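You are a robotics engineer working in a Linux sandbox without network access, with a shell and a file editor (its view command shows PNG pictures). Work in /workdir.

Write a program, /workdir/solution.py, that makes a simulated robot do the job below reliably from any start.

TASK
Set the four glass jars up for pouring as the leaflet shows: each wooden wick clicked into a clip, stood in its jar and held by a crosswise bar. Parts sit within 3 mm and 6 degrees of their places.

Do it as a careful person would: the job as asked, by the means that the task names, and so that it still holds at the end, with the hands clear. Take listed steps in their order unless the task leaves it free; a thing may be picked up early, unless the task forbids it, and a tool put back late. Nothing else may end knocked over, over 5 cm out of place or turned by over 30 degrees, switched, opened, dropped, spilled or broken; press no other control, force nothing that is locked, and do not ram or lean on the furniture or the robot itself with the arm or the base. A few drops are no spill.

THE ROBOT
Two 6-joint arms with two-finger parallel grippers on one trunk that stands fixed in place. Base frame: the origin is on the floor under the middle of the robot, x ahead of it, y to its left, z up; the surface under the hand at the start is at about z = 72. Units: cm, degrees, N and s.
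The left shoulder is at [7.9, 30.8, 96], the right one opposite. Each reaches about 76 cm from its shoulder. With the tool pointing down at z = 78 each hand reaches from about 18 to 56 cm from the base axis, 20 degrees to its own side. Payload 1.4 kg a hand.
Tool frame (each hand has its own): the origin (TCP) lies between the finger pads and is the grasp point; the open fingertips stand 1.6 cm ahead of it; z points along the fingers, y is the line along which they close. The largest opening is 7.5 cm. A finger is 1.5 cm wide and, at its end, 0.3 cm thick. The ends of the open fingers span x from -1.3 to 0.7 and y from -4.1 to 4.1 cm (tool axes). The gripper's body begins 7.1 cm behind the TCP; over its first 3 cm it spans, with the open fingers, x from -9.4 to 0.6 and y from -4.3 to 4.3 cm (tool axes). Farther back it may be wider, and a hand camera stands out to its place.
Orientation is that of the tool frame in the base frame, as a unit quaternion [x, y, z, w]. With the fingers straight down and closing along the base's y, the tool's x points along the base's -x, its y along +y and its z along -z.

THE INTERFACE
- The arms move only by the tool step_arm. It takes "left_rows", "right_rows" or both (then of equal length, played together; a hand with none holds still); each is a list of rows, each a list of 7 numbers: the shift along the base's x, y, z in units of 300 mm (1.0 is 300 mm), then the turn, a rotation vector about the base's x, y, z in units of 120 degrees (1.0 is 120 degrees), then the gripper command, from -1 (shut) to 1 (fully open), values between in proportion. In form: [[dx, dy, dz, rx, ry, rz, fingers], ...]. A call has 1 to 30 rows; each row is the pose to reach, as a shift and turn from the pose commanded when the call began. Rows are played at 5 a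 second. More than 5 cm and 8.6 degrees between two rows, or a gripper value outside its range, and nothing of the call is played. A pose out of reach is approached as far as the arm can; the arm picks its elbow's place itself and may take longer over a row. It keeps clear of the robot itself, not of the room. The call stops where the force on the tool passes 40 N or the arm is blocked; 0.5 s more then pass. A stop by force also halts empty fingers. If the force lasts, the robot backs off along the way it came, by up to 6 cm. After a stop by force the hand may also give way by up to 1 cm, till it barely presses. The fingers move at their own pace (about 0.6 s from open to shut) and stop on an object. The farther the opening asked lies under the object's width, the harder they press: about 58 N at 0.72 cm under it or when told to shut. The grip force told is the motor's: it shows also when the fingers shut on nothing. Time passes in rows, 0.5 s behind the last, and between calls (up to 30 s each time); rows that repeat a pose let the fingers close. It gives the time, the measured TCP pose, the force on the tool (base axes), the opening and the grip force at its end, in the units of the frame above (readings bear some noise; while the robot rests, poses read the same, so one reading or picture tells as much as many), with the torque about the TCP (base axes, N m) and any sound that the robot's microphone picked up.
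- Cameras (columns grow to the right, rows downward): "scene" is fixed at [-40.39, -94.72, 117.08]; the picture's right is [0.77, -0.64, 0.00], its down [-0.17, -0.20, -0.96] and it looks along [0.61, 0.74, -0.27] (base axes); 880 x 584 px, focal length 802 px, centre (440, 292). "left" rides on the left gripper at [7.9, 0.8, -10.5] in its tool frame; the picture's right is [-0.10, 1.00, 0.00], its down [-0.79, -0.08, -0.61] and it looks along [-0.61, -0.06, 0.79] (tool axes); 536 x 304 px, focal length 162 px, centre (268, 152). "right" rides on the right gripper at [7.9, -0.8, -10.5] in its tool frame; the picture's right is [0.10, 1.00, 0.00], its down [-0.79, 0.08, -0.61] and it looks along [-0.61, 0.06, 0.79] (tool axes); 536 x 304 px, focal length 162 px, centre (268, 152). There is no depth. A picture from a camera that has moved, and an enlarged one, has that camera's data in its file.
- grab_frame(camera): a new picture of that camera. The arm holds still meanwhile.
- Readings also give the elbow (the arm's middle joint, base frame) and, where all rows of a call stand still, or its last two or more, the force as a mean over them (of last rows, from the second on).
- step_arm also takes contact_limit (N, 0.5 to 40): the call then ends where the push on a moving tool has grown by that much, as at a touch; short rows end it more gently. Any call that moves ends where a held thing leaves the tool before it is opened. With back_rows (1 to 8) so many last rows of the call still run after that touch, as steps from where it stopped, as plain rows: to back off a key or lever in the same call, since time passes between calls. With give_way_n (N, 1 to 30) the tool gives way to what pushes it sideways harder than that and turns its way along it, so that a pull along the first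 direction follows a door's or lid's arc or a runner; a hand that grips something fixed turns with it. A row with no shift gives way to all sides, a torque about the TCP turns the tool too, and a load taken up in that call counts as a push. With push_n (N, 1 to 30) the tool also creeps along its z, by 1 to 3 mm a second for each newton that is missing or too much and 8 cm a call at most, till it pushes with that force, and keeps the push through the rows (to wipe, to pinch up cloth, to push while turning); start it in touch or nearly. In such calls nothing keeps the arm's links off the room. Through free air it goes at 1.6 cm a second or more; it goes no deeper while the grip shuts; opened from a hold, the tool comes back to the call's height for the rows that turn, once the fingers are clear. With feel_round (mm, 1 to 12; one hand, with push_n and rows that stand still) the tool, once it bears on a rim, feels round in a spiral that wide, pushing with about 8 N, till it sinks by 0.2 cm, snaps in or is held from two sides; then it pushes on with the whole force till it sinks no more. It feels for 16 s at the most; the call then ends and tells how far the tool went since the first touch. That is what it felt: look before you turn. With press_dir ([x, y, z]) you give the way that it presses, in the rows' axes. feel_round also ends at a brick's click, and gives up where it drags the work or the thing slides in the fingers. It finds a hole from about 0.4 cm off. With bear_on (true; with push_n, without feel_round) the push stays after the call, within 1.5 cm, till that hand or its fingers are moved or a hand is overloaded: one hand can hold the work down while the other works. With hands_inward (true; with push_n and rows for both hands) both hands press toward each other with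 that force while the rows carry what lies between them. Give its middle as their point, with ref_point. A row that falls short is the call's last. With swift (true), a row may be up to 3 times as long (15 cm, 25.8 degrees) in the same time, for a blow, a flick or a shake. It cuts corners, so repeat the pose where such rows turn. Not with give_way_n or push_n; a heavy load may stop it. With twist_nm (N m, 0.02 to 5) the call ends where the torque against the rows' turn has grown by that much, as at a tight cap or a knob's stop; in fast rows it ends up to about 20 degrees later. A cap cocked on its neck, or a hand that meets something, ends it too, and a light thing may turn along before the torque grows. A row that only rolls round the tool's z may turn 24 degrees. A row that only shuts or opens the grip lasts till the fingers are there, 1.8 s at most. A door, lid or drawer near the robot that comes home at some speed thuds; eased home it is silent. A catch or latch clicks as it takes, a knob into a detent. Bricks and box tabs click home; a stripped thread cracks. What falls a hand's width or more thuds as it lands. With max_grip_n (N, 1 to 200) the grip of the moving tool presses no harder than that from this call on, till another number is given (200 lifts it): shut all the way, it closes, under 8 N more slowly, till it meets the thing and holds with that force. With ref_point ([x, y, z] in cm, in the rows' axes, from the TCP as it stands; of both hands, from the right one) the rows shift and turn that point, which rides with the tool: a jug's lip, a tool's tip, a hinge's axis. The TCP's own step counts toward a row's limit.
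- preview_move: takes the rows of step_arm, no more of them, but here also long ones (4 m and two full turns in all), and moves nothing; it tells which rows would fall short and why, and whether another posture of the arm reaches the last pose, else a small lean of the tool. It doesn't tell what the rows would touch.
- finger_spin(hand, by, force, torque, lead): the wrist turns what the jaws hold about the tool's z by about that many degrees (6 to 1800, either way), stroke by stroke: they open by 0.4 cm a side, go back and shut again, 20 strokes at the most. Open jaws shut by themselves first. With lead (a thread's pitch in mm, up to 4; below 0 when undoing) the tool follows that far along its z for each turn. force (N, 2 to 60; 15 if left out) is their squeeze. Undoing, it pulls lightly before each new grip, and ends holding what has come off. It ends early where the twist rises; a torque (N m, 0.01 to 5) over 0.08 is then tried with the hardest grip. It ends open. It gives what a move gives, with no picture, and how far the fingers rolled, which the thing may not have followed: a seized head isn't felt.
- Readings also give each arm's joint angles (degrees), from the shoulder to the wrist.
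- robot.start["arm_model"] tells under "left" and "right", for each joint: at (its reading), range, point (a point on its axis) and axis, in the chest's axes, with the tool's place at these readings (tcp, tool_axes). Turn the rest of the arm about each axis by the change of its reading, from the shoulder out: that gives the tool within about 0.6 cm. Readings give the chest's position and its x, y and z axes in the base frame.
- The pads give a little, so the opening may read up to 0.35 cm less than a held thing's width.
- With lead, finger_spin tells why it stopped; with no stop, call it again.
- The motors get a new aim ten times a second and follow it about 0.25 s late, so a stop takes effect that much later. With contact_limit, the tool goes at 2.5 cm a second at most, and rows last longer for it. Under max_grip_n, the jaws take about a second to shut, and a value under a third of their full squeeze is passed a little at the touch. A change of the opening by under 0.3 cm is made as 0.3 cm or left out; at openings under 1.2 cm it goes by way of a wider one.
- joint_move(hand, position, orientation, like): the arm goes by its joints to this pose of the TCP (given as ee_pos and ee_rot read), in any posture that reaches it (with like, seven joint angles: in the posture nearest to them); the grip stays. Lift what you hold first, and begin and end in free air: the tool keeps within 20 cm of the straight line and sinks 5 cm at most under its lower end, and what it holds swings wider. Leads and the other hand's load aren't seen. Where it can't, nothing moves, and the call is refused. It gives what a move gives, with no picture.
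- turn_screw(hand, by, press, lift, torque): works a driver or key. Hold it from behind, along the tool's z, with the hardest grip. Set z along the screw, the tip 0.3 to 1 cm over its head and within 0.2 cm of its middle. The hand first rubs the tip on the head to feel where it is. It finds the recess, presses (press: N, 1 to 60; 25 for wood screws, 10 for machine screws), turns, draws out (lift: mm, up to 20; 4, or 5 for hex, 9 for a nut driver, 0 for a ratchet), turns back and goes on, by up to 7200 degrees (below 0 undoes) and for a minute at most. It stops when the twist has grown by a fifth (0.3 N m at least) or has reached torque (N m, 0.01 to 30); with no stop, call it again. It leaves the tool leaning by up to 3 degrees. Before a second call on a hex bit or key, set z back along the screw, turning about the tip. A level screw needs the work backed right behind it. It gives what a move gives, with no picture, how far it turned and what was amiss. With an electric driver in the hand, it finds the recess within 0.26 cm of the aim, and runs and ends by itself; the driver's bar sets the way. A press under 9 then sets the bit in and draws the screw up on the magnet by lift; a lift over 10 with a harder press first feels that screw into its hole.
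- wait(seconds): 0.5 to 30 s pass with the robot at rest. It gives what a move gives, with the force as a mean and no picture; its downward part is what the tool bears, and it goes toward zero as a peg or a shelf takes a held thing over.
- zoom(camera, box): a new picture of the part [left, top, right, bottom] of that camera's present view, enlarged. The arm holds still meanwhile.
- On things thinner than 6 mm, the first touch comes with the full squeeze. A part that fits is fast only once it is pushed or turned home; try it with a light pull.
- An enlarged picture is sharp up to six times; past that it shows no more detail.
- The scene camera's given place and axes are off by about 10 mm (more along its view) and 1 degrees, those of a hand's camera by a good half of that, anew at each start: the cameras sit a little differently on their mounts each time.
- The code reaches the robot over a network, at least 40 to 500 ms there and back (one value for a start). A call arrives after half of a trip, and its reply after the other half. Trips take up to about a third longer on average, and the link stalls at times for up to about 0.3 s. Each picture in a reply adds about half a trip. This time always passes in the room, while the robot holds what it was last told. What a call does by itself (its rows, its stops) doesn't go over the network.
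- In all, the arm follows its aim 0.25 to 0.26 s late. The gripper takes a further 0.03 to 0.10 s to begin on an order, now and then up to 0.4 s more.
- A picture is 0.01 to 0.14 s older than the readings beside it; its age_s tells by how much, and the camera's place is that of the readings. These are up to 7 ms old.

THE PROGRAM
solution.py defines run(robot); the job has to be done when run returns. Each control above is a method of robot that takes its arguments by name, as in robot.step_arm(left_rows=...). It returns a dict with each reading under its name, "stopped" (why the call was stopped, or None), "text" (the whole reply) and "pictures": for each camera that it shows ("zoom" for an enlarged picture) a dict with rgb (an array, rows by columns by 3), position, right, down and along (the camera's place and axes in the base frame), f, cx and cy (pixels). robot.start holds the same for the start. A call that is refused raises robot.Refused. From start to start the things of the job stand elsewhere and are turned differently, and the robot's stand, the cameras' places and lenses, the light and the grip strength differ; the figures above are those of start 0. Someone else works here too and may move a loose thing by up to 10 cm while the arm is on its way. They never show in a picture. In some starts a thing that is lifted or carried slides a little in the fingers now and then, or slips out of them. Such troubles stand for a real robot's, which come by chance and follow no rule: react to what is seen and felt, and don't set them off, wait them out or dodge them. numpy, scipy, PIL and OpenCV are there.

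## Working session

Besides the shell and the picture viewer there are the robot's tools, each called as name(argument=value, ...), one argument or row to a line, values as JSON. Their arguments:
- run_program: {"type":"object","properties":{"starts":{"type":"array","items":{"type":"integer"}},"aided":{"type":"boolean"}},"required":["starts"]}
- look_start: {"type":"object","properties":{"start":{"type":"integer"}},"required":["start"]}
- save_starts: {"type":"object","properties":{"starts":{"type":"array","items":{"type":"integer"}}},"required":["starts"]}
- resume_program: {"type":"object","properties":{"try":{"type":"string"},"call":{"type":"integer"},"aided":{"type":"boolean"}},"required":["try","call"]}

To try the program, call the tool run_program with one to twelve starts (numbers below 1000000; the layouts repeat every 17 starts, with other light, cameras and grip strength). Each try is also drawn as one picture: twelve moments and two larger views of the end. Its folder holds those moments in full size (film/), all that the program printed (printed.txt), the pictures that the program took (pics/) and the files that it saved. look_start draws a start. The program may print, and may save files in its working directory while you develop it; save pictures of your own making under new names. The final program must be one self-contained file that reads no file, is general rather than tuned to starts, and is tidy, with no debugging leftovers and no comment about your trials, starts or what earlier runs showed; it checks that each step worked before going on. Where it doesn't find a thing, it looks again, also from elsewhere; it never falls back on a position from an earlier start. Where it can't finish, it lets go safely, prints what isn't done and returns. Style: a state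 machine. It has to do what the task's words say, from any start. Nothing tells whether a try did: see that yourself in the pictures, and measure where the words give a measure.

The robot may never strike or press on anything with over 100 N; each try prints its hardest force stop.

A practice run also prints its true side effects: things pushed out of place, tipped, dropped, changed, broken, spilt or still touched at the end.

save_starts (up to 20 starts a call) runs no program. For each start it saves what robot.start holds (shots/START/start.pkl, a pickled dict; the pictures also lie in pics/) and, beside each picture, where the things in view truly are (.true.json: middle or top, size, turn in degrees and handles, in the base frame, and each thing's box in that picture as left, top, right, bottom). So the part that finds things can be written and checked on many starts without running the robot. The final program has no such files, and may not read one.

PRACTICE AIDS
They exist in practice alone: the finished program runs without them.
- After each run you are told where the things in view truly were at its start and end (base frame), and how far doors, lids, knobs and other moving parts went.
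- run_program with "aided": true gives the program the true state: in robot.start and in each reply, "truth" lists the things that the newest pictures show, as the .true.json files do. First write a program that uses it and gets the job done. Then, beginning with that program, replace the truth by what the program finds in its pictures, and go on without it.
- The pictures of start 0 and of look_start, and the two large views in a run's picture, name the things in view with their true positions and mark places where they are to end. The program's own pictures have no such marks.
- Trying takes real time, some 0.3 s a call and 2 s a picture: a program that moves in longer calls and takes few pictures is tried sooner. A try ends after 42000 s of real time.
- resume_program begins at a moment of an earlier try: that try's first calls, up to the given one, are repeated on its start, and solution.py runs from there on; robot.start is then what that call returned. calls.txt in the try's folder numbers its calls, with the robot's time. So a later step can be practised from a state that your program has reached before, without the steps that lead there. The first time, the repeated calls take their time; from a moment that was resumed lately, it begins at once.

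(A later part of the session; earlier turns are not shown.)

```bash
cd /workdir && ls && wc -l src/* && cat build.sh && cat src/job.py
```

```text
__pycache__
an_anchor.py
an_bar.py
an_bar2.py
an_cal.py
an_click.py
an_home.py
an_home2.py
an_ident.py
an_ident2.py
an_kin.py
an_kin2.py
an_kin3.py
an_land.py
an_load.py
an_move.py
an_null.py
an_off.py
an_slide.py
an_tails.py
an_tip.py
build.sh
dev.py
dm.py
dz.py
e1.py
ed.py
f_fing.py
f_fing2.py
f_fing3.py
f_jar.py
f_jig.py
f_jig2.py
f_parts.py
f_rack.py
jar2.py
jar3.py
jar4.py
jar_test.py
lay.py
lie_test.py
mont.py
old
ov.py
path_test.py
pics
plan_test.py
res.py
runs
scan_test.py
sheet.py
shots
slit2.py
slit_test.py
solution.py
src
st.py
start0
t1.py
t146.py
t2.py
t_edge.py
t_load.py
t_sp.py
t_stalk.py
tip_test.py
v
   223 src/arm.py
    30 src/dbg.py
   153 src/geo.py
   116 src/hand.py
   609 src/job.py
   299 src/models.py
   297 src/scene.py
   231 src/shape.py
   265 src/sight.py
    38 src/t_body.py
    17 src/t_hyst.py
    32 src/t_ident.py
    18 src/t_j4.py
    22 src/t_kin.py
    19 src/t_lie.py
    50 src/t_move.py
    39 src/t_pics.py
    29 src/t_pics2.py
    18 src/t_ring.py
    20 src/t_snap.py
    26 src/t_survey.py
     5 src/t_tie.py
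    68 src/t_wick.py
    54 src/view.py
  2678 total
#!/bin/bash
# ./build.sh [extra parts]  : debug build;   ./build.sh final : stripped build
cd /workdir; P="geo arm view shape models hand scene sight job"
if [ "$1" = final ]; then for p in $P; do grep -v '#D$' src/$p.py; done > solution.py
else for p in $P dbg "$@"; do cat src/$p.py; done > solution.py; fi
python3 -m py_compile solution.py


class Worker:
    """The moves and looks of which the steps are made, by the hand and for the thing that are now at work."""

    def __init__(self, robot):
        self.left, self.right = self.hands = Hand(robot, "left"), Hand(robot, "right")
        self.scene = Scene()
        self.sight, self.planner = Sight(self.scene), Planner(self.scene, self.hands)
        self.hand, self.thing, self.grasp = self.left, None, None
        self.origin = None  # the pose of the tool at which its load can be put back
        self.clue = None    # a point near which something has gone missing
        self.drift = None   # how far the wick strays sideways on its way into a clip

    def park(self, hand):
        side = np.sign(hand.shoulder[1])
        place = pose(tool_axes(30 * side), (27, 42 * side, TABLE + 26))
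        if apart(hand.place, place) > 5:
            self.cross(hand, place, None)

    def travel(self, goal, opening=None):
        """Go to a pose once the other hand is out of the way."""
        self.park(self.right if self.hand is self.left else self.left)
        self.cross(self.hand, goal, opening)

    def cross(self, hand, goal, opening):
        """Go to a pose over whatever stands between, with room for the arm to sag on its way."""
        start, points = hand.place, hand_points(max(hand.width, opening or 0))
        if hand.load:
            points = np.vstack([points, apply(hand.held, hull_points(hand.load.kind))])
        for height in min(start[2, 3], goal[2, 3]) + np.arange(0, 24, 1.5):
            ways = [hand.reachable(raised(end, max(height - end[2, 3], 0))) for end in (start, goal)]
            step = gap(*ways)
            shares = np.linspace(0, 1, 4 + int(apart(*ways) / 1.5 + np.linalg.norm(step[3:]) / 0.15))[1:-1]
            cloud = np.vstack([apply(moved(ways[0], step * share), points) for share in shares])
            if self.scene.clearance(np.vstack([cloud, cloud - 1.4 * Z])) > 1 and cloud[:, 2].min() > TABLE + 3:
                break
        note('travel', hand.side, pz(goal @ pose(DOWN)), 'height', height, 'q', np.degrees(hand.solve(goal)[0]).round())  #D
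        goals = [way for way, end in zip(ways, (start, goal)) if way[2, 3] > end[2, 3] + 0.3]
        hand.go(*goals, goal, speed=14 if hand.load else 24, opening=opening)

    def overlook(self, centre, distance=34.0, hands=None):
        """Bring a camera over a point: that of the hand with a load, or else the handiest."""
        options = []
        for hand in [self.hand] if self.hand.load else hands or self.hands:
            for yaw in (0, hand.bearing(pose(None, centre))):
                for lean in (0, 10, 20, 30):
                    axes = tool_axes(yaw, lean)
                    place = pose(axes, centre - axes @ (distance * unit((-0.25, 0, 1)) + hand.mount[:3, 3]))
                    options.append((hand.strain(place) + lean / 15 + abs(yaw) / 60, hand, place))
        cost, hand, place = min(options, key=lambda option: option[0])
        if math.isinf(cost):
            raise Trouble("no hand can look there")
        self.hand = hand
        self.travel(place, None if hand.load else Arm.FULL)

    def anchor(self, base, half=0.0):
        if not self.sight.anchor(self.hand, base, half):
            raise Astray(base)

    def see(self, thing, half=0.4):
        faint = thing.kind is STALK and thing.pocket is not None
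        if not self.sight.find(self.hand, thing, half, Sight.FAINT if faint else Sight.GOOD):
            self.scene.things.remove(thing)
            self.scene.voids.append(thing.middle)
            self.lose(thing)
            raise Trouble(f"a {thing.kind.name} is not where it was")

    def lose(self, thing):
        thing.pocket, thing.done, self.clue = None, False, np.r_[thing.middle[:2], TABLE]
        self.scene.lost.append(thing)

    def see_load(self):
        if not (self.hand.gripping and self.sight.see_load(self.hand)):
            raise Trouble(f"the {self.thing.kind.name} is not seen in the hand")

    def foot(self):
        return self.hand.held[:3, 3]

    def steer(self, point, target, within, measure, landing=False, rounds=4, room=True):
        """Look and trim in turn, till a point of the tool is over the target."""
        for attempt in range(rounds + 1):
            measure()
            error = np.linalg.norm(self.hand.miss(point(), target(), landing))
            note('steer', error, self.hand.miss(point(), target(), landing))  #D
            if error < (within * (1 + 0.2 * attempt) if attempt < rounds else 2 * within + 0.25):
                return
            if attempt < rounds:
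                self.hand.trim(point(), target(), 0.8 * within, landing, room)
        raise Trouble(f"the {self.hand.side} hand does not come to its place")

    def settle(self, seat, within, measure):
        """Land the load on its seat, and again till it stands close enough. False if it does not go down."""
        hand, drift = self.hand, np.zeros(3)
        for attempt in range(5):
            self.steer(self.foot, lambda: seat[:3, 3] - drift, 0.7 * within, measure, True, 2)
            expected = hand.miss(self.foot(), seat[:3, 3], True)
            hand.land(self.foot(), seat[2, 3])
            measure()
            self.see_load()
            note('landed', deg(gap(seat, hand.carried)), hand.force)  #D
            if hand.carried[2, 3] > seat[2, 3] + 0.5:
                return False
            if attempt:
                drift[:2] = 0.7 * (gap(seat, hand.carried)[:2] - expected)
            hand.ground(seat[2, 3])
            note('grounded', gap(seat, hand.carried)[:2])  #D
            if apart(seat, hand.carried) < within * (1 + 0.15 * attempt) or attempt == 4:
                return True
            hand.go(hand.bringing(raised(seat, 0.45)), speed=3, free=False)

    def plug(self, seat, measure):
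        """Lower the jar into its pocket, which guides it once its base is in. False if it does not go down."""
        hand = self.hand
        self.steer(self.foot, lambda: apply(seat, (JAR.entry - 0.1) * Z), 0.07, measure, True)
        hand.land(self.foot(), seat[2, 3] + JAR.entry - 0.4, 1.0)
        note('entered', deg(gap(seat, hand.carried)))  #D
        hand.go(hand.bringing(raised(seat, -0.22)), speed=2.5, free=False)
        measure()
        self.see_load()
        note('seated', deg(gap(seat, hand.carried)), hand.force)  #D
        return hand.carried[2, 3] < seat[2, 3] + 0.4

    def cap(self, seat, measure):
        """Lower the bar till its feet are past the rim, from where it slides home. False if it does not go down."""
        hand, aim, arc = self.hand, raised(seat, 0.4), self.hand.motions(self.foot())[:, 1]
        hand.go(hand.bringing(pose(None, 0.3 * arc / arc[2]) @ aim), speed=3, free=False)
        self.steer(self.foot, lambda: aim[:3, 3], 0.16, measure, True, room=False)
        for force in (0.2, 1.0, 2.0):
            hand.land(self.foot(), aim[2, 3], force)
            note('entered', deg(gap(seat, hand.carried)))  #D
            measure()
            note('seated', deg(gap(seat, hand.carried)), hand.force)  #D
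            if hand.carried[2, 3] < seat[2, 3] + Bar.SLAB - 0.05:
                return True
        return False

    def take(self):
        """Shut the fingers on the thing, which then lies square between them."""
        hand, thing = self.hand, self.thing
        note('grasp error', deg(gap(thing.place @ self.grasp.tool, hand.place)))  #D
        hand.grasp, hand.held = self.grasp, inverse(hand.place) @ thing.place
        hand.grip(0, 6, max_grip_n=thing.kind.force)
        if not hand.gripping:
            raise Trouble(f"the fingers did not shut on the {thing.kind.name}")
        hand.held, hand.load, thing.pocket, self.origin = hand.squared(), thing, None, hand.place
        self.scene.things.remove(thing)

    def let_go(self):
        hand, thing, grasp = self.hand, self.thing, self.hand.grasp
        hand.relax()
        hand.grip(min(grasp.opening, max(grasp.width + 1.2, 2.4)), 5)
        thing.place, hand.load = hand.carried, None
        self.scene.things.append(thing)
        if grasp.makeshift:
            hand.go(hand.place @ shift(0, 0, -3), speed=5, free=False)
        hand.go(raised(hand.place, thing.kind.hover), speed=7)

    def over_clip(self, clip, height):
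        """The pose of the tool that holds the wick upright over a clip's plate."""
        return self.hand.bringing(raised(upright(*clip.place[:3, 3], heading(clip.place)), Clip.BASE + height))

    def thread(self, clip, attempt):
        """Lower the wick into a clip's slit. True if it rests there close enough to the middle."""
        hand = self.hand

        def offset():
            return apply(inverse(clip.place), hand.carried[:3, 3])

        def along_slit():
            across, aim = clip.place[:2, 1], apply(clip.place, 0.35 * Z)
            return aim + np.r_[across * (across @ hand.miss(self.foot(), aim, True)), 0]

        self.steer(self.foot, lambda: clip.place[:3, 3], 0.12, lambda: self.see(clip))
        hand.go(pose(None, -self.drift) @ self.over_clip(clip, 0.85), speed=3, free=False)
        self.see(clip, 1.0)
        note('funnel', offset())  #D
        if abs(offset()[1]) > 0.2:
            self.drift += 0.6 * offset()[1] * clip.place[:3, 1]
            return False
        self.steer(self.foot, along_slit, 0.09, lambda: self.see(clip, 1.0), True, 1)
        hand.land(self.foot(), clip.place[2, 3] + Clip.REST)
        self.see(clip, 1.0)
        note('slit', offset())  #D
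        if offset()[2] > 0.6:
            return False
        hand.ground(clip.place[2, 3] + Clip.REST)
        along = self.sight.wick_in(clip)
        note('slit grounded', offset(), 'seen', along)  #D
        if along is not None:
            hand.correct(clip.place[:3, 0] * (along - offset()[0]))
        within = 0.02 * attempt - 0.05 if along is None else 0.01 * attempt + 0.075
        return abs(offset()[0]) < within and abs(offset()[1]) < 0.15

    def press(self):
        """Push the held wick down ever harder, till it snaps or the wrist gives way."""
        hand, q = self.hand, self.hand.q
        for force in (8, 12, 16, 20, 24, 28):
            hand.bear(q, self.foot(), [force - 2, force, force])
            if "snap" in hand.heard or np.abs(hand.q - q)[3:].max() > math.radians(2):
                break
        note('pressed', force, hand.heard, hand.force, np.degrees(hand.q - q))  #D
        hand.bear(q, self.foot(), [0.6 * force, 0.3 * force, 0])
        hand.relax()

    def recast(self, kind):
        """The held wick has gained a clip, or has left it behind."""
        hand, scene, foot = self.hand, self.scene, self.hand.carried
        if kind is WICK:
            scene.enter(CLIP, upright(*foot[:2, 3], scene.floor(CLIP, foot[:3, 3]), heading(foot)))
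        else:
            scene.things = [thing for thing in scene.things if thing.kind is not CLIP or apart(thing.place, foot) > 1.2]
        self.thing.kind, self.thing.tried = kind, []
        grasp = min(kind.grasps, key=lambda grasp: np.linalg.norm(gap(grasp.tool, hand.grasp.tool)))
        hand.grasp, hand.held = grasp, hand.held @ shift(0, 0, Clip.BASE if kind is WICK else -Clip.BASE)

    def check(self, thing):
        """See whether a thing at a pocket stands as it should, and note that."""
        seat = self.scene.seat(thing.kind, thing.pocket)
        seen = self.sight.find(self.hand, thing, 0.6, 0.38)
        askew = 0 if thing.kind is JAR else wrap(heading(thing.place) - heading(seat), 180)
        level = abs(thing.place[2, 3] - seat[2, 3]) < 0.45 and tilt(thing.place) < 4
        thing.done = seen and level and apart(seat, thing.place) < 0.22 and abs(askew) < 4
        note('RESULT', thing.kind.name, thing.pocket, gap(seat, thing.place)[:3], tilt(thing.place), askew, thing.done)  #D
        return thing.done

    def amiss(self, things, place):
        """Those things at a pocket that fail the check from two points beside a pose, where a wick's face shows."""
        along = self.scene.jig.place[:3, 0]
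        along = along * np.sign(along @ (self.hand.shoulder - place[:3, 3]))
        for distance in (5.5, 8):
            if things:
                self.travel(pose(None, distance * along + 1.5 * Z) @ place)
                self.anchor(self.scene.jig, 2.5)
                things = [thing for thing in things if not self.check(thing)]
        if things and not self.check(self.scene.at_pocket(JAR, things[0].pocket)):
            for thing in self.scene.inserts(things[0].pocket):
                thing.done = False
        return things


class Job(Worker):
    """The state machine. Each state is a method that gives the next state."""
    STEPS = [(JAR, pocket) for pocket in (3, 2, 1, 0)]
    STEPS += [(kind, pocket) for kind in (STALK, BAR) for pocket in range(4)]
    PATIENCE = 16   # so many rounds are given to one step

    def __init__(self, robot):
        super().__init__(robot)
        self.troubles = Trouble, robot.Refused, np.linalg.LinAlgError
        self.kind, self.pocket = self.STEPS[0]
        self.target, self.trouble, self.reviewed = None, None, False
        self.rounds, self.searches = Counter(), Counter()
        self.posts = {}     # for each pocket, the hand that last worked there and its pose over the jig

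    def run(self):
        state = self.explore
        while state:
            note('==', state.__name__, DBG.clock)  #D
            try:
                state = state()
            except self.troubles as trouble:
< truncated lines 363-400 >
... is not done yet, and the easiest thing for it."""
        scene = self.scene
        hopeless = [pocket for (_, pocket), rounds in self.rounds.items() if rounds > self.PATIENCE]
        todo = [step for step in self.STEPS if not scene.seated(*step) and step[1] not in hopeless]
        if not todo:
            return self.finish if self.reviewed else self.review
        self.kind, self.pocket = todo[0]
        self.rounds[self.step] += 1
        if self.kind is JAR and not self.searches[self.step]:
            return self.search
        wrong = [thing for thing in scene.things if thing.pocket == self.pocket and not thing.done]
        wanted = [scene.loose(self.kind)]
        if self.kind is STALK and scene.loose(WICK):
            wanted += [scene.loose(WICK), scene.loose(CLIP)]
        for things in [[max(wrong, key=lambda thing: thing.kind.seat)]] if wrong else wanted:
            hand, self.thing, self.grasp = self.planner.fetching(things, self.pocket)[1:]
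            if hand:
                self.hand = hand
                note('chosen', self.pocket, hand.side, self.thing.kind.name, pz(self.thing.place), 'lean', tilt(self.grasp.tool @ pose(DOWN)))  #D
                return self.pull if scene.racked(self.thing) else self.fetch
        return self.search

    def search(self):
        """Look for things near a clue, or else where such things lie, each time from elsewhere."""
        scene, count = self.scene, self.searches[self.step]
        self.searches[self.step] += 1
        mat, jig = apply(scene.kit.place, Kit.MIDDLE), scene.jig.place[:3, 3] - 4 * X
        tray = apply(scene.jig.place, (-8, 0, 0)) + 22 * Y
        centres = [tray, tray, jig] if self.kind is JAR else [mat, (mat + jig) / 2, jig]
        centre = centres[count % 3] if self.clue is None else self.clue
        centre, self.clue = centre + turn(Z, 140 * count) @ X * min(count, 4), None
        self.overlook(centre, 36 - 3 * (count % 4))
        self.anchor(scene.bases(centre)[0], 3)
        loads = [self.hand.load.kind] if self.hand.load else []
        for kind in (JAR,) if self.kind is JAR else (STALK, WICK, BAR):
            self.sight.visit_homes(self.hand, centre, kind)
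        held = {STALK, WICK, CLIP} if STALK in loads else {STALK, WICK} if WICK in loads else set(loads)
        missing = [kind for kind in (STALK, BAR, CLIP) if scene.missing(kind) > (kind in held)]
        self.sight.scan(self.hand, centre, [JAR] if self.kind is JAR else missing or [BAR, CLIP])
        return self.resume

    def resume(self):
        if self.clue is not None:
            return self.search
        return self.deliver if self.hand.load else self.choose

    def fetch(self):
        """Take a thing that stands free."""
        hand, thing, kind, scene = self.hand, self.thing, self.thing.kind, self.scene
        planned = thing.place
        self.travel(thing.hover(self.grasp), self.grasp.opening)
        on_tray = kind is JAR and scene.toward_tray(thing.middle) > 0 and scene.beside_jig(thing.middle) > 3
        if not on_tray:
            self.sight.orient(hand, thing.middle, 2.5)
        self.see(thing, 2.5)
        if on_tray and tilt(thing.place) < 5:
            thing.place = hand.level(thing.place, TABLE + TRAY)
            scene.stands.append(thing.place)
        if np.linalg.norm(gap(planned, thing.place) / np.repeat([2.2, 0.35], 3)) > 1:
            self.clue = np.r_[thing.middle[:2], TABLE]
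            return self.resume
        if np.linalg.norm(gap(hand.place, thing.hover(self.grasp)) / np.repeat([0.4, 0.04], 3)) > 1:
            hand.go(thing.hover(self.grasp), speed=10)
            self.see(thing, 0.8)
        goal = thing.place @ self.grasp.tool
        hand.go(goal)
        if hand.place[2, 3] > goal[2, 3] + 0.35:
            hand.land(np.zeros(3), goal[2, 3], 0)
        self.steer(lambda: Z / 2, lambda: apply(thing.place @ self.grasp.tool, Z / 2), 0.15 if kind is STALK else 0.2,
                   lambda: self.see(thing))
        self.take()
        hand.go(raised(hand.place, kind.lift), speed=5)
        return self.deliver

    def pull(self):
        """Draw a wick out of the rack, square to its slot."""
        hand, wick, kit = self.hand, self.thing, self.scene.kit
        goal, point = wick.place @ self.grasp.tool, apply(inverse(self.grasp.tool), 2 * Z)
        self.travel(raised(goal, WICK.hover), self.grasp.opening)
        self.anchor(kit, 2.5)
        hand.go(raised(goal, WICK.hover - 0.6), speed=8)
        self.anchor(kit)
        hand.go(goal)
        self.anchor(kit)
        if np.linalg.norm(gap(hand.place, goal)[3:]) > math.radians(1.0):
            hand.go(goal)
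        self.steer(lambda: point, lambda: apply(wick.place, 2 * Z), 0.1, lambda: self.anchor(kit))
        self.take()
        gripped = hand.q
        hand.go(raised(hand.place, 4.5), speed=4, free=False)
        if not self.sight.anchor(hand, kit) or hand.carried[2, 3] < wick.place[2, 3] + 2.8:
            hand.follow(np.linspace(hand.q, gripped, 9)[1:], free=False)
            hand.grip(self.grasp.opening)
            hand.load = None
            self.scene.things.append(wick)
            raise Trouble("the wick did not come out of the rack")
        self.origin = shift(-3.5, 0, 0) @ self.origin
        return self.deliver

    def deliver(self):
        """See what is held and send it on: a wick to a clip, the rest to the pocket or to a spot for the other hand."""
        hand, thing, planner = self.hand, self.thing, self.planner
        if thing.kind in (WICK, STALK):
            self.sight.see_load(hand)
            kind = STALK if self.sight.clip_on(hand) > (0.42 if thing.kind is STALK else 0.6) else WICK
            if kind is not thing.kind:
                self.recast(kind)
        self.see_load()
        patient = self.rounds[self.step] <= self.PATIENCE
        if thing.kind is WICK:
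            return self.click if patient else self.put_back
        if thing.kind is JAR and np.linalg.norm(gap(hand.grasp.tool, hand.hold.tool) / np.repeat([1.8, 0.3], 3)) > 1:
            return self.put_back
        direct, self.target = math.inf, None
        ready = thing.kind is self.kind and (thing.kind is not BAR or self.scene.seated(STALK, self.pocket))
        if patient and ready and len(thing.tried) % 3 < 2:
            direct, self.target = planner.seating(hand, thing, hand.hold, self.pocket)
        note('seating', direct)  #D
        if direct < Planner.RELAY + 0.5:
            return self.install
        relay, spot = planner.relaying(hand, thing, hand.hold, self.pocket)
        note('relaying', relay)  #D
        if direct < relay + Planner.RELAY:
            return self.install
        if spot is None:
            thing.tried.append(self.grasp)
            return self.put_back
        self.target = spot
        return self.set_down

    def click(self):
        """Push the wick into a clip till it snaps."""
        hand, scene = self.hand, self.scene
        cost, place, clip = self.planner.clicking(hand, self.thing, hand.hold, scene.ready_clips() or scene.loose(CLIP))
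        if math.isinf(cost):
            self.rounds[self.step] += 1
            return self.search
        clip.place = place
        self.origin = self.over_clip(clip, 0)
        self.travel(self.over_clip(clip, 3.4))
        self.sight.orient(hand, clip.middle, 2.5)
        self.see(clip, 2.5)
        if tilt(clip.place) > 10:
            raise Trouble("the clip does not lie flat")
        self.sight.see_tip(hand)
        self.see_load()
        hand.heard, self.drift, presses = "", np.zeros(3), 0
        for attempt in range(7):
            hand.go(self.over_clip(clip, 1.9), speed=5)
            if "snap" in hand.heard or presses == 2:
                break
            if self.thread(clip, attempt):
                presses += 1
                self.press()
        if "snap" not in hand.heard:
            clip.tried.append(hand.grasp)
            raise Trouble("the wick did not click")
        self.recast(STALK)
        hand.go(self.over_clip(clip, 3), speed=5)
        return self.deliver

    def over_target(self, height):
        """The pose of the tool that holds the load so high over where it is to go."""
        return self.hand.bringing(raised(self.target, height))

    def set_down(self):
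        """Stand the load on a free spot, by touch if no bearing can be taken there. A spot that fails is shunned."""
        hand, thing, grasp, scene, point = self.hand, self.thing, self.hand.grasp, self.scene, self.target[:3, 3]
        scene.blocked.append(self.target)
        self.travel(self.over_target(thing.kind.lift))
        sure = self.sight.orient(hand, point, 2.5)
        if not sure:
            self.travel(self.over_target(12))
            self.sight.orient(hand, point, 2.5)
            self.travel(self.over_target(thing.kind.lift))
        self.see_load()
        hand.go(self.over_target(0.5 if sure else 0.9))
        if grasp.makeshift or not sure:
            hand.land(self.foot(), point[2] - 0.3)
        elif not self.settle(self.target, 0.7, lambda: self.sight.orient(hand, point)):
            raise Trouble(f"the {thing.kind.name} does not come down on the table")
        self.let_go()
        if grasp.makeshift:
            thing.place = thing.place @ inverse(grasp.release) @ grasp.rest
        else:
            self.see(thing, 1.2)
        scene.blocked.pop()
        thing.tried = []
        return self.choose

    def install(self):
        """Put the load in its place at the pocket."""
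        hand, thing, kind, jig, seat = self.hand, self.thing, self.thing.kind, self.scene.jig, self.target
        over, stalk = self.over_target, self.scene.at_pocket(STALK, self.pocket)

        def measure():
            self.anchor(jig)

        if kind is BAR and self.amiss([stalk], over(kind.approach)):
            raise Trouble("the wick does not stand ready for its bar")
        self.travel(over(kind.approach))
        self.anchor(jig, 2.5)
        self.see_load()
        hand.go(over(kind.entry + 0.6))
        if kind is JAR:
            down = self.plug(seat, measure)
        elif kind is STALK:
            self.steer(self.foot, lambda: seat[:3, 3], 0.4, measure)
            hand.go(over(0.6))
            nearer = 0.05 * unit(hand.place[:3, 0] * (1, 1, 0))  # edge-on, a held wick seems that much too near
            down = self.settle(pose(None, nearer) @ seat, 0.11, measure)
        else:
            self.steer(self.foot, lambda: apply(stalk.place, Stalk.HEIGHT * Z), 0.13, measure)
            down = self.cap(seat, measure)
        if not down:
            raise Trouble(f"the {kind.name} does not go down to its place")
        thing.pocket = self.pocket
        self.let_go()
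        return self.inspect

    def inspect(self):
        """See that the thing sits at its place, and that a bar holds its wick."""
        hand, thing, scene = self.hand, self.thing, self.scene
        if thing.kind is JAR:
            self.anchor(scene.jig)
            amiss = not self.check(thing)
        else:
            self.posts[self.pocket] = hand, inverse(scene.jig.place) @ hand.place
            amiss = self.amiss(scene.inserts(self.pocket), hand.place)
        if amiss:
            thing.done = False
            raise Trouble(f"the {thing.kind.name} does not sit right")
        return self.choose

    def review(self):
        """Look the whole work over once more; what is amiss is done again."""
        scene = self.scene
        self.reviewed = True
        for pocket, (self.hand, post) in sorted(self.posts.items()):
            if scene.seated(BAR, pocket) and self.amiss(scene.inserts(pocket), scene.jig.place @ post):
                scene.at_pocket(BAR, pocket).done = self.reviewed = False
        return self.choose

    def recover(self):
        """After trouble: see what the hand still holds, and get it clear."""
        hand, trouble = self.hand, self.trouble
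        self.rounds[self.step] += 1
        if self.rounds[self.step] > self.PATIENCE + 8 or self.scene.jig is None:
            return self.finish
        if self.thing:
            self.thing.tried.append(self.grasp)
        hand.relax()
        if hand.load and not isinstance(trouble, Slip):
            hand.go(raised(hand.place, np.clip(TABLE + 13 - hand.carried[2, 3], 0.5, 4)), speed=4, free=False)
            seen = hand.gripping and self.sight.see_load(hand)
            if seen and self.rounds[self.step] <= self.PATIENCE + 4:
                return self.relocate if isinstance(trouble, Astray) else self.resume
            if seen or hand.gripping and hand.grasp.width > 0.6:
                return self.put_back
        if hand.load:
            hand.load.place = hand.carried
            self.lose(hand.load)
            hand.load = None
        hand.grip(min(max(hand.opening, hand.width + 1.2, 2.4), Arm.FULL))
        hand.go(raised(hand.place, max(TABLE + 15 - hand.place[2, 3], 1)), speed=7)
        return self.relocate if isinstance(trouble, Astray) else self.resume

    def relocate(self):
        """Look for the jig or the mat from farther off; it may have been moved."""
        base, count = self.trouble.base, self.rounds[self.step]
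        centre = apply(base.place, Kit.MIDDLE if base.kind is KIT else (0, 0, 0))
        self.overlook(centre + turn(Z, 140 * count) @ X * 4)
        self.hand.offset = np.zeros(3)
        if not self.sight.anchor(self.hand, base, 3):
            place = self.sight.discover(self.hand, base.kind, base.place, (12, 12))
            if place is None:
                raise Astray(base)
            self.scene.move_base(base, place)
        return self.resume

    def put_back(self):
        """Lower the load where it came from, however it now sits in the fingers, and let go."""
        hand, kind = self.hand, self.thing.kind
        corners = apply(self.origin @ hand.held, kind.shape.corners)
        floor = max(self.scene.floor(kind, corners.mean(0)), TABLE + TRAY * (kind is JAR))
        goal = raised(self.origin, floor - corners[:, 2].min())
        self.travel(raised(goal, kind.lift))
        hand.go(raised(goal, 0.4), speed=4, free=False)
        hand.land(np.zeros(3), goal[2, 3] - 0.2)
        self.let_go()
        self.thing.pocket = self.scene.pocket_at(self.thing.middle)
        return self.choose

    def finish(self):
        """Set down what is still held, get the hands clear and tell what is not done."""
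        if self.hand.load:
            with suppress(*self.troubles):
                self.origin = self.hand.place
                self.put_back()
        for hand in self.hands if self.scene.jig else ():
            with suppress(*self.troubles):
                self.park(hand)
        undone = [f"{kind.name} at pocket {pocket + 1}"
                  for kind, pocket in self.STEPS if not self.scene.seated(kind, pocket)]
        print("not done: " + ", ".join(undone) if undone else "all four jars are set up")


def run(robot):
    robot = Spy(robot)  #D
    Job(robot).run()
```

```bash
cd /workdir && sed -n 255,310p src/job.py; cat src/sight.py
```

```text
    def run(self):
        state = self.explore
        while state:
            note('==', state.__name__, DBG.clock)  #D
            try:
                state = state()
            except self.troubles as trouble:
                note('TROUBLE', str(trouble))  #D
                print(trouble)
                self.trouble, state = trouble, self.recover

    @property
    def step(self):
        return self.kind, self.pocket

    def explore(self):
        """Calibrate the cameras; find the jig with the left one and the mat with the right one."""
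        scene, places = self.scene, []
        for hand, y, kind, guess in ((self.left, 30, JIG, upright(45, 18, TABLE, -90)),
                                     (self.right, -17, KIT, upright(50, -15, TABLE, 0))):
            calibrated, place = False, None
            for ahead, aside in ((0, 0), (5, -7), (-4, 6), (7, 5), (-4, -8)):
                hand.go(pose(tool_axes(), (33 + ahead, y + aside, TABLE + 28)), speed=24, opening=Arm.FULL)
                calibrated = calibrated or hand.calibrate()
                place = self.sight.discover(hand, kind, guess, (18, 22)) if calibrated else None
                if place is not None:
                    break
            else:
                print(f"the {kind.name} is not found")
                return self.finish
            places.append(place)
        post = self.left.told[:3, 3]
        scene.jig, scene.kit = Thing(JIG, places[0]), Thing(KIT, places[1])
        scene.things += [Thing(WICK, place) for place in scene.homes(WICK)]
        centre = apply(scene.kit.place, Kit.MIDDLE)
        self.overlook(centre, hands=[self.right])
        self.anchor(scene.kit, 3)
        note('before', pz(scene.jig.place), pz(scene.kit.place))  #D
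        self.sight.tie(self.right, self.left, post)
        note('after', pz(scene.jig.place), pz(scene.kit.place))  #D
        self.sight.scan(self.right, centre, (BAR, CLIP))
        return self.choose

    def choose(self):
        """Take the leaflet's next step that is not done yet, and the easiest thing for it."""
        scene = self.scene
        hopeless = [pocket for (_, pocket), rounds in self.rounds.items() if rounds > self.PATIENCE]
        todo = [step for step in self.STEPS if not scene.seated(*step) and step[1] not in hopeless]
        if not todo:
            return self.finish if self.reviewed else self.review
        self.kind, self.pocket = todo[0]
        self.rounds[self.step] += 1
        if self.kind is JAR and not self.searches[self.step]:
            return self.search
        wrong = [thing for thing in scene.things if thing.pocket == self.pocket and not thing.done]


class Sight:
    """Finds the things with the hands' cameras and keeps the scene and the hands' poses true."""
    GOOD, FAINT = 0.52, 0.46    # the least scores of a fit: in the open, and of a clipped wick behind glass
    THREADED = Threaded()

    def __init__(self, scene):
        self.scene, self.latest = scene, None

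    def look(self, hand, points=None, margin=1.0, hide=()):
        """A picture without the hand's load."""
        load = [apply(hand.carried, hand.load.kind.shape.corners)] if hand.load else []
        self.latest = hand.look(points, margin, load + list(hide))
        return self.latest

    def shape_of(self, kind, place):
        """What shows of a thing at this pose."""
        scene = self.scene
        if kind is JIG:
            return Jig([thing.pocket for thing in scene.things if thing.kind is JAR and thing.pocket is not None])
        if kind is JAR and distances(apply(place, Z), scene.jig.place, JIG.bulk) == 0:
            return Jig.JAR
        if kind is STALK and any(thing.kind is BAR and apart(thing.place, place) < 1 for thing in scene.things):
            return self.THREADED
        return kind.shape

    def discover(self, hand, kind, guess, half):
        """Search widely for the jig or the mat. Gives its pose, or None."""
        view, shape = self.look(hand), self.shape_of(kind, guess)
        yaws = range(-48, 49, 4) if kind is JIG else range(-24, 25, 4)
        spread = (3, 3, 1.5, 4, 4, 5)
        fits = candidates(view, shape, guess, spread, half, yaws, 14, 0.7)
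        for fit in fits if kind is KIT else ():
            grid = np.mgrid[Kit.NEAR + 1:-2:1.0, 1 - Kit.SIDE:Kit.SIDE:1.0, MAT:1].reshape(3, -1).T
            pixels = view.project(apply(fit.place, grid))
            blue = view.warmth(pixels[view.shows(pixels)]) < 0
            fit.score *= min(1.0, 0.35 + blue.sum() / max(len(blue), 100))
        fit = best(fits)
        show('discover', view, (shape, fit.place))  #D
        note('discover', kind.name, fit.score, fit.count, pz(fit.place), np.sort([f.score for f in fits])[-4:])  #D
        if 0.42 < fit.score < 0.64:
            view = self.look(hand, apply(fit.place, shape.corners), 3)
            fit = locate(view, shape, upright(*fit.place[:2, 3], TABLE, heading(fit.place)), spread, 3, (-4, 0, 4))
            show('discover', view, (shape, fit.place)); note('discover close', fit.score, pz(fit.place))  #D
        return hand.level(fit.place, TABLE) if fit.score > 0.58 and tilt(fit.place) < 9 else None

    def anchor(self, hand, base, half=0.0):
        """Mend the hand's pose by the jig or the mat. False if too little of it is seen.

        Both have a repeating pattern, so a fit must be the better the farther it would move the hand.
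        """
        def mended(fit):
            return base.place @ inverse(fit.place) @ hand.place

        def worth(fit):
            step = gap(hand.place, mended(fit))
            likely = apart(hand.told, mended(fit)) < 4.5 and np.linalg.norm(step[3:]) < 0.14
            return likely * fit.score - 0.04 * max(np.linalg.norm(step[:3]) - 1, 0)

        fronts = [thing.corners for thing in self.scene.things
                  if thing.pocket is not None and (thing.kind is BAR or base.kind is KIT)]
        view, shape = self.look(hand, base.corners, 1.5, fronts), self.shape_of(base.kind, base.place)
        fits = [locate(view, shape, base.place, base.kind.spread, wide, (-4, 0, 4)) for wide in {0.0, half}]
        if max(map(worth, fits)) < 0.6:
            fits += candidates(view, shape, base.place, base.kind.spread, 4.0, (-6, -3, 0, 3, 6), 8, 0.4)
        fit = max(fits, key=worth)
        show('anchor', view, (shape, fit.place))  #D
        note('anchor', hand.side, base.kind.name, fit.score, fit.count, deg(gap(hand.place, mended(fit))), 'fix', deg(np.r_[hand.offset, hand.twist]))  #D
        if worth(fit) < 0.5:
            return False
        hand.mend(mended(fit))
        return True

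    def orient(self, hand, point, half=0.0):
        """Mend the hand's pose by what lies nearer to a point, the jig or the mat, or else by the other."""
        return any(self.anchor(hand, base, half) for base in self.scene.bases(point))

    def tie(self, hand, other, post):
        """The hand knows the mat; the other hand has found the jig from the point post. Make the two agree.

        A hand's place is read well, but not its turn, so the line between the two hands tells how all is turned.
        """
        scene, view = self.scene, self.look(hand)
        fit = locate(view, JIG.shape, scene.jig.place, JIG.spread, 5.0, range(-9, 10, 3), 6)
        flat = upright(*fit.place[:2, 3], TABLE, heading(fit.place))
        show('tie', view, (JIG.shape, fit.place)); note('tie', fit.score, deg(gap(scene.jig.place, fit.place)))  #D
        if fit.score > 0.6:
            place = track([view], JIG.shape, flat, (2, 2, 0.02, 0.05, 0.05, 3), (6, 3, 2), fit.place).place
            agree = scene.jig.place @ inverse(upright(*place[:2, 3], TABLE, heading(place)))
            seen, read = (between(post, point) for point in (apply(agree, hand.place[:3, 3]), hand.told[:3, 3]))
            swing = read @ inverse(seen)
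            note('swing', pz(swing), 'left over', gap(swing @ agree @ hand.place, hand.told)[:3])  #D
            for who, base, change in ((other, scene.jig, swing), (hand, scene.kit, swing @ agree)):
                who.mend(change @ who.place)
                scene.move_base(base, change @ base.place)

    def rest(self, view, kind, fit):
        """Try whether a thing that fits badly lies in another way: flat, leaning or on its side."""
        thing, least = Thing(kind, fit.place), max(fit.score + 0.06, 0.6)
        flat = upright(0, 0, max(self.scene.floor(kind, thing.middle) - MAT / 2, TABLE + MAT / 2), heading(fit.place))
        rests = [] if thing.fallen and kind is not BAR else [np.eye(4)] * (tilt(fit.place) > 4) + kind.slants
        rests += kind.falls if thing.fallen or kind is BAR else []
        spread = np.maximum(kind.spread, (0, 0, 0.5, 5, 5, 0))
        for rest in rests if fit.score < 0.7 else ():
            for yaw in (0, 180):
                guess = Thing(kind, flat @ pose(turn(Z, yaw)) @ rest)
                place = shift(*(thing.middle - guess.middle)[:2], 0) @ guess.place
                other = best(candidates(view, kind.shape, place, spread, 1.1 + kind.bulk[3] / 10, (-8, 0, 8), 2))
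                if other.score > least:
                    fit, least = other, other.score
        return fit

    def flatten(self, view, kind, shape, fit):
        """A small thing's tilt and distance show poorly: have it stand flat if that fits as well."""
        height = self.scene.floor(kind, fit.place[:3, 3])
        if kind is JAR or tilt(fit.place) > (18 if kind is BAR else 8) or abs(fit.place[2, 3] - height) > 0.6:
            return fit
        flat = upright(*fit.place[:2, 3], height, heading(fit.place))
        level = track([view], shape, flat, (1, 1, 0.02, 0.5, 0.5, 5), (4, 2, 2), fit.place)
        note('  flatten', fit.score, level.score, pz(fit.place), pz(level.place))  #D
        margin = 0.15 if kind is STALK and self.scene.pocket_at(flat[:3, 3]) is not None else 0.05
        return Fit(level.place, max(level.score, fit.score)) if level.score > fit.score - margin else fit

    def find(self, hand, thing, half, least):
        """See a thing again, within half of where it was. False if it is not there."""
        kind, view = thing.kind, self.look(hand, thing.corners, 0.5 + half)
        shape = self.shape_of(kind, thing.place)
        fit = locate(view, shape, thing.place, kind.spread, half, (0,) if kind is JAR else (-5, 0, 5))
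        fit = self.flatten(view, kind, shape, self.rest(view, kind, fit) if half > 1 else fit)
        show('find ' + kind.name, view, (shape, fit.place))  #D
        note('find', kind.name, fit.score, fit.count, deg(gap(thing.place, fit.place)), 'at', pz(fit.place))  #D
        if fit.score > least:
            thing.place = fit.place
        return fit.score > least

    def fit_load(self, hand, place, square):
        """Fit the load near a pose, and if that fits badly, as slid from the pose square."""
        kind = hand.load.kind
        corners, edge_on = apply(place, kind.shape.corners), kind in (WICK, STALK)
        view, shape = hand.look(np.vstack([corners, corners - Z]), 1.0), self.shape_of(kind, place)
        spread = (0.15, 0.1, 0.15, 0.7, 1.0, 0.7) if edge_on else (0.4, 0.15, 0.4, 1.5, 3, 1.5)
        fit = track([view], shape, square, spread, (10, 6, 3, 2), place, hand.place)
        if fit.score < 0.62 and kind is not WICK:
            slides = [shift(x, 0, z) for x in (-0.5, 0.5) for z in (-0.5, 0, 0.5, 1)]
            slides += [pose(turn(Y, angle)) for angle in (-12, -8, -4, 4, 8, 12)]
            guesses = [raised(square, -drop) for drop in (-0.5, 0.5, 1, 1.5, 2, 2.5)]
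            guesses += [] if edge_on else [hand.place @ slide @ inverse(hand.place) @ square for slide in slides]
            other = best(track([view], shape, guess, spread, (10, 6, 3, 2), None, hand.place) for guess in guesses)
            fit = other if other.score > fit.score + 0.05 else fit
        show('load', view, (shape, fit.place))  #D
        return fit

    def see_load(self, hand):
        """See how the load sits in the fingers. A jar may have slid far and swung round. False if it is not seen."""
        kind, square = hand.load.kind, hand.place @ hand.squared()
        fit = self.fit_load(hand, hand.carried, square)
        if fit.score < 0.55 and kind is JAR:
            view, tips, spread = hand.look(), hand.place @ shift(0, 0, 0.8), (1, 0.15, 1, 1.5, 8, 1.5)
            guesses = [tips @ pose(turn(Y, angle)) @ inverse(tips) @ raised(square, -drop)
                       for angle in range(-80, 81, 8) for drop in range(-2, 5)]
            rough = best(track([view], kind.shape, guess, spread, (12, 6, 3, 2), None, hand.place) for guess in guesses)
            show('load wide', view, (kind.shape, rough.place)); note('load wide', fit.score, rough.score)  #D
            fit = best([fit, self.fit_load(hand, rough.place, rough.place)])
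        note('load', kind.name, fit.score, fit.count, deg(gap(hand.carried, fit.place)), 'in hand', deg(gap(inverse(hand.grasp.tool), inverse(hand.place) @ fit.place)), 'width', hand.width)  #D
        seen = fit.score > {JAR: 0.5, WICK: 0.3}.get(kind, 0.42)  # a bare wick is seen edge-on, as a mere line
        if seen:
            hand.held = inverse(hand.place) @ fit.place
        return seen

    def see_tip(self, hand):
        """See by where the wood ends whether the held wick has slid. Against other wood that does not show."""
        zs, view = np.arange(4.0, -2.6, -0.03), hand.look(apply(hand.carried, [4 * Z, -2.6 * Z]), 1.0)
        edge = Wick.HALF * np.sign(apply(inverse(hand.carried), view.eye[:3, 3])[0])
        across = np.array([-0.7, -0.3, 0.3, 0.7, -0.07, 0, 0.07])
        pixels = view.project(apply(hand.carried, np.stack(np.broadcast_arrays(edge, across, zs[:, None]), -1)))
        behind, middle = (part.max(1) for part in np.split(view.warmth(pixels), [4], 1))
        wood = np.median(middle[:60])
        votes = np.sign(middle - (behind + wood) / 2 + 0.08) * (view.shows(pixels).all(1) & (behind < wood - 0.25))
        end = 1 + np.cumsum(votes).argmax()
        show('tip', view, (WICK.shape, hand.carried)); note('tip', zs[end - 1], votes[:end][-15:].sum(), votes[end:][:15].sum())  #D
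        if votes[:end][-15:].sum() > 12 and votes[end:][:15].sum() < -12 and abs(zs[end]) > 0.45:
            hand.correct(zs[end] * Z)

    def wick_in(self, clip):
        """How far the wick in a clip's slit lies off its middle, by where the wood ends. None if that is not seen."""
        view, xs = self.latest, np.arange(0.2, 1.05, 0.01)
        side = np.sign(apply(inverse(clip.place), view.eye[:3, 3])[0])
        grid = np.stack(np.broadcast_arrays(side * xs[:, None], np.linspace(-0.04, 0.04, 5), Clip.REST), -1)
        brown = sample(view.soft(0.8), view.project(apply(clip.place, grid))).mean(1) @ (1, 0, -2)
        drops = np.convolve(brown, np.sign(np.arange(-5, 6)) / 5, "valid")
        return side * (xs[5 + drops.argmax()] - 0.63) if drops.max() > 0.2 else None

    def clip_on(self, hand):
        """How well a clip is seen on the foot of the held wick."""
        view = hand.look(apply(hand.carried, CLIP.shape.corners), 1.0)
        fit = best([track([view], CLIP.shape, hand.carried @ shift(x, 0, z), (0.2, 0.2, 0.2, 2, 2, 2), (8, 4, 2))
                    for x in (-0.25, 0, 0.25) for z in (-0.3, 0, 0.2)])
        show('clip on', view, (CLIP.shape, fit.place)); note('clip on', hand.load.kind.name, fit.score, deg(gap(hand.carried, fit.place)))  #D
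        return fit.score

    def survey(self, hand, centre):
        """(picture, middle, half size) for each quarter of the table round a point, and for the whole."""
        parts = [(centre + (x, y, 0), (7, 10)) for x in (-6, 6) for y in (-9, 9)] + [(centre, (14, 20))]
        shots = [(self.look(hand, middle + rectangle(-x, x, -y, y, 0), 2.8), middle, (x, y))
                 for middle, (x, y) in parts]
        for shot in shots:  #D
            show('survey', shot[0])  #D
        note('survey centre', centre)  #D
        return shots

    def doubt(self, kind, place):
        """How much better than otherwise a fit must be, because a thing is unlikely to lie so."""
        scene, thing = self.scene, Thing(kind, place)
        if kind is CLIP and scene.pocket_at(thing.middle) is not None:
            return math.inf
        afloat = abs(thing.corners[:, 2].min() - scene.floor(kind, thing.middle)) > 1.6
        outside = not Kit.NEAR - 3 < apply(inverse(scene.kit.place), thing.middle)[0] < (12 if kind is JAR else 4)
        return 0.06 * (afloat + 2 * outside + sum(np.linalg.norm(thing.middle - void) < 1.5 for void in scene.voids))

    def spot(self, shots, kind, rest):
        """Fits of things of one kind that lie in one way; rest is their pose on the ground."""
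        rough, fits, views, shape = [], [], [shot[0] for shot in shots], kind.shape
        yaws = range(0, 360 if tilt(rest) > 45 else 1 if kind is JAR else 180, kind.step)
        for view, middle, half in shots:
            guess = upright(*middle[:2], TABLE + MAT / 2, 0) @ rest
            cell = 1.2 * max(shape.cell, 1.2 / float(view.scale(apply(guess, shape.middle))))
            rough += sweep(view, shape, guess, half, yaws, cell, 8)
        for start in sorted(rough, key=lambda fit: -fit.score)[:24]:
            middle, corners = apply(start.place, shape.middle), apply(start.place, shape.corners)
            if any(np.linalg.norm(middle - apply(f.place, shape.middle)) < 2 and f.score > 0.68 for f in fits):
                continue
            view = max(views, key=lambda v: v.shows(v.project(corners)).mean() + v.f / 1e4)
            fit = track([view], shape, start.place, kind.spread, (7, 4, 2))
            fit = polish(view, shape, fit, start.place, kind.spread)
            if fit.score > 0.4:
                fits.append(self.flatten(view, kind, shape, self.rest(view, kind, fit)))
        fits = [fit for fit in fits if fit.score > 0.56 + self.doubt(kind, fit.place)]
        return sorted(fits, key=lambda fit: -fit.score)

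    def scan(self, hand, centre, kinds):
        """Enter all things of these kinds that lie round a point."""
        scene, shots = self.scene, self.survey(hand, centre)
        for kind in kinds:
            seen = []
            for rest in [np.eye(4), *kind.falls]:
                for fit in self.spot(shots, kind, rest):
                    middle = Thing(kind, fit.place).middle
                    if len(seen) < 4 and all(distances(middle, thing.place, kind.bulk) > 0.5 for thing in seen):
                        seen += filter(None, [scene.enter(kind, fit.place)])
                        note('scan', kind.name, fit.score, pz(fit.place))  #D
                if scene.missing(kind) <= 0:
                    break
            unseen = sorted(set(scene.loose(kind)) - set(seen), key=lambda t: np.linalg.norm(t.middle - centre))
            for thing in unseen[:max(-scene.missing(kind), 0)]:
                scene.things.remove(thing)
            show('scan', shots[4][0], *[(kind.shape, t.place) for t in seen])  #D

    def visit_homes(self, hand, centre, kind):
        """Look for a missing thing in the rack or at the pockets near a point."""
        for place in self.scene.homes(kind):
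            thing = Thing(kind, place)
            if self.scene.missing(kind) > 0 and apart(place, pose(None, centre)) < 14:
                if self.find(hand, thing, 1.2, self.FAINT if kind is STALK else 0.62):
                    self.scene.enter(kind, thing.place)
```

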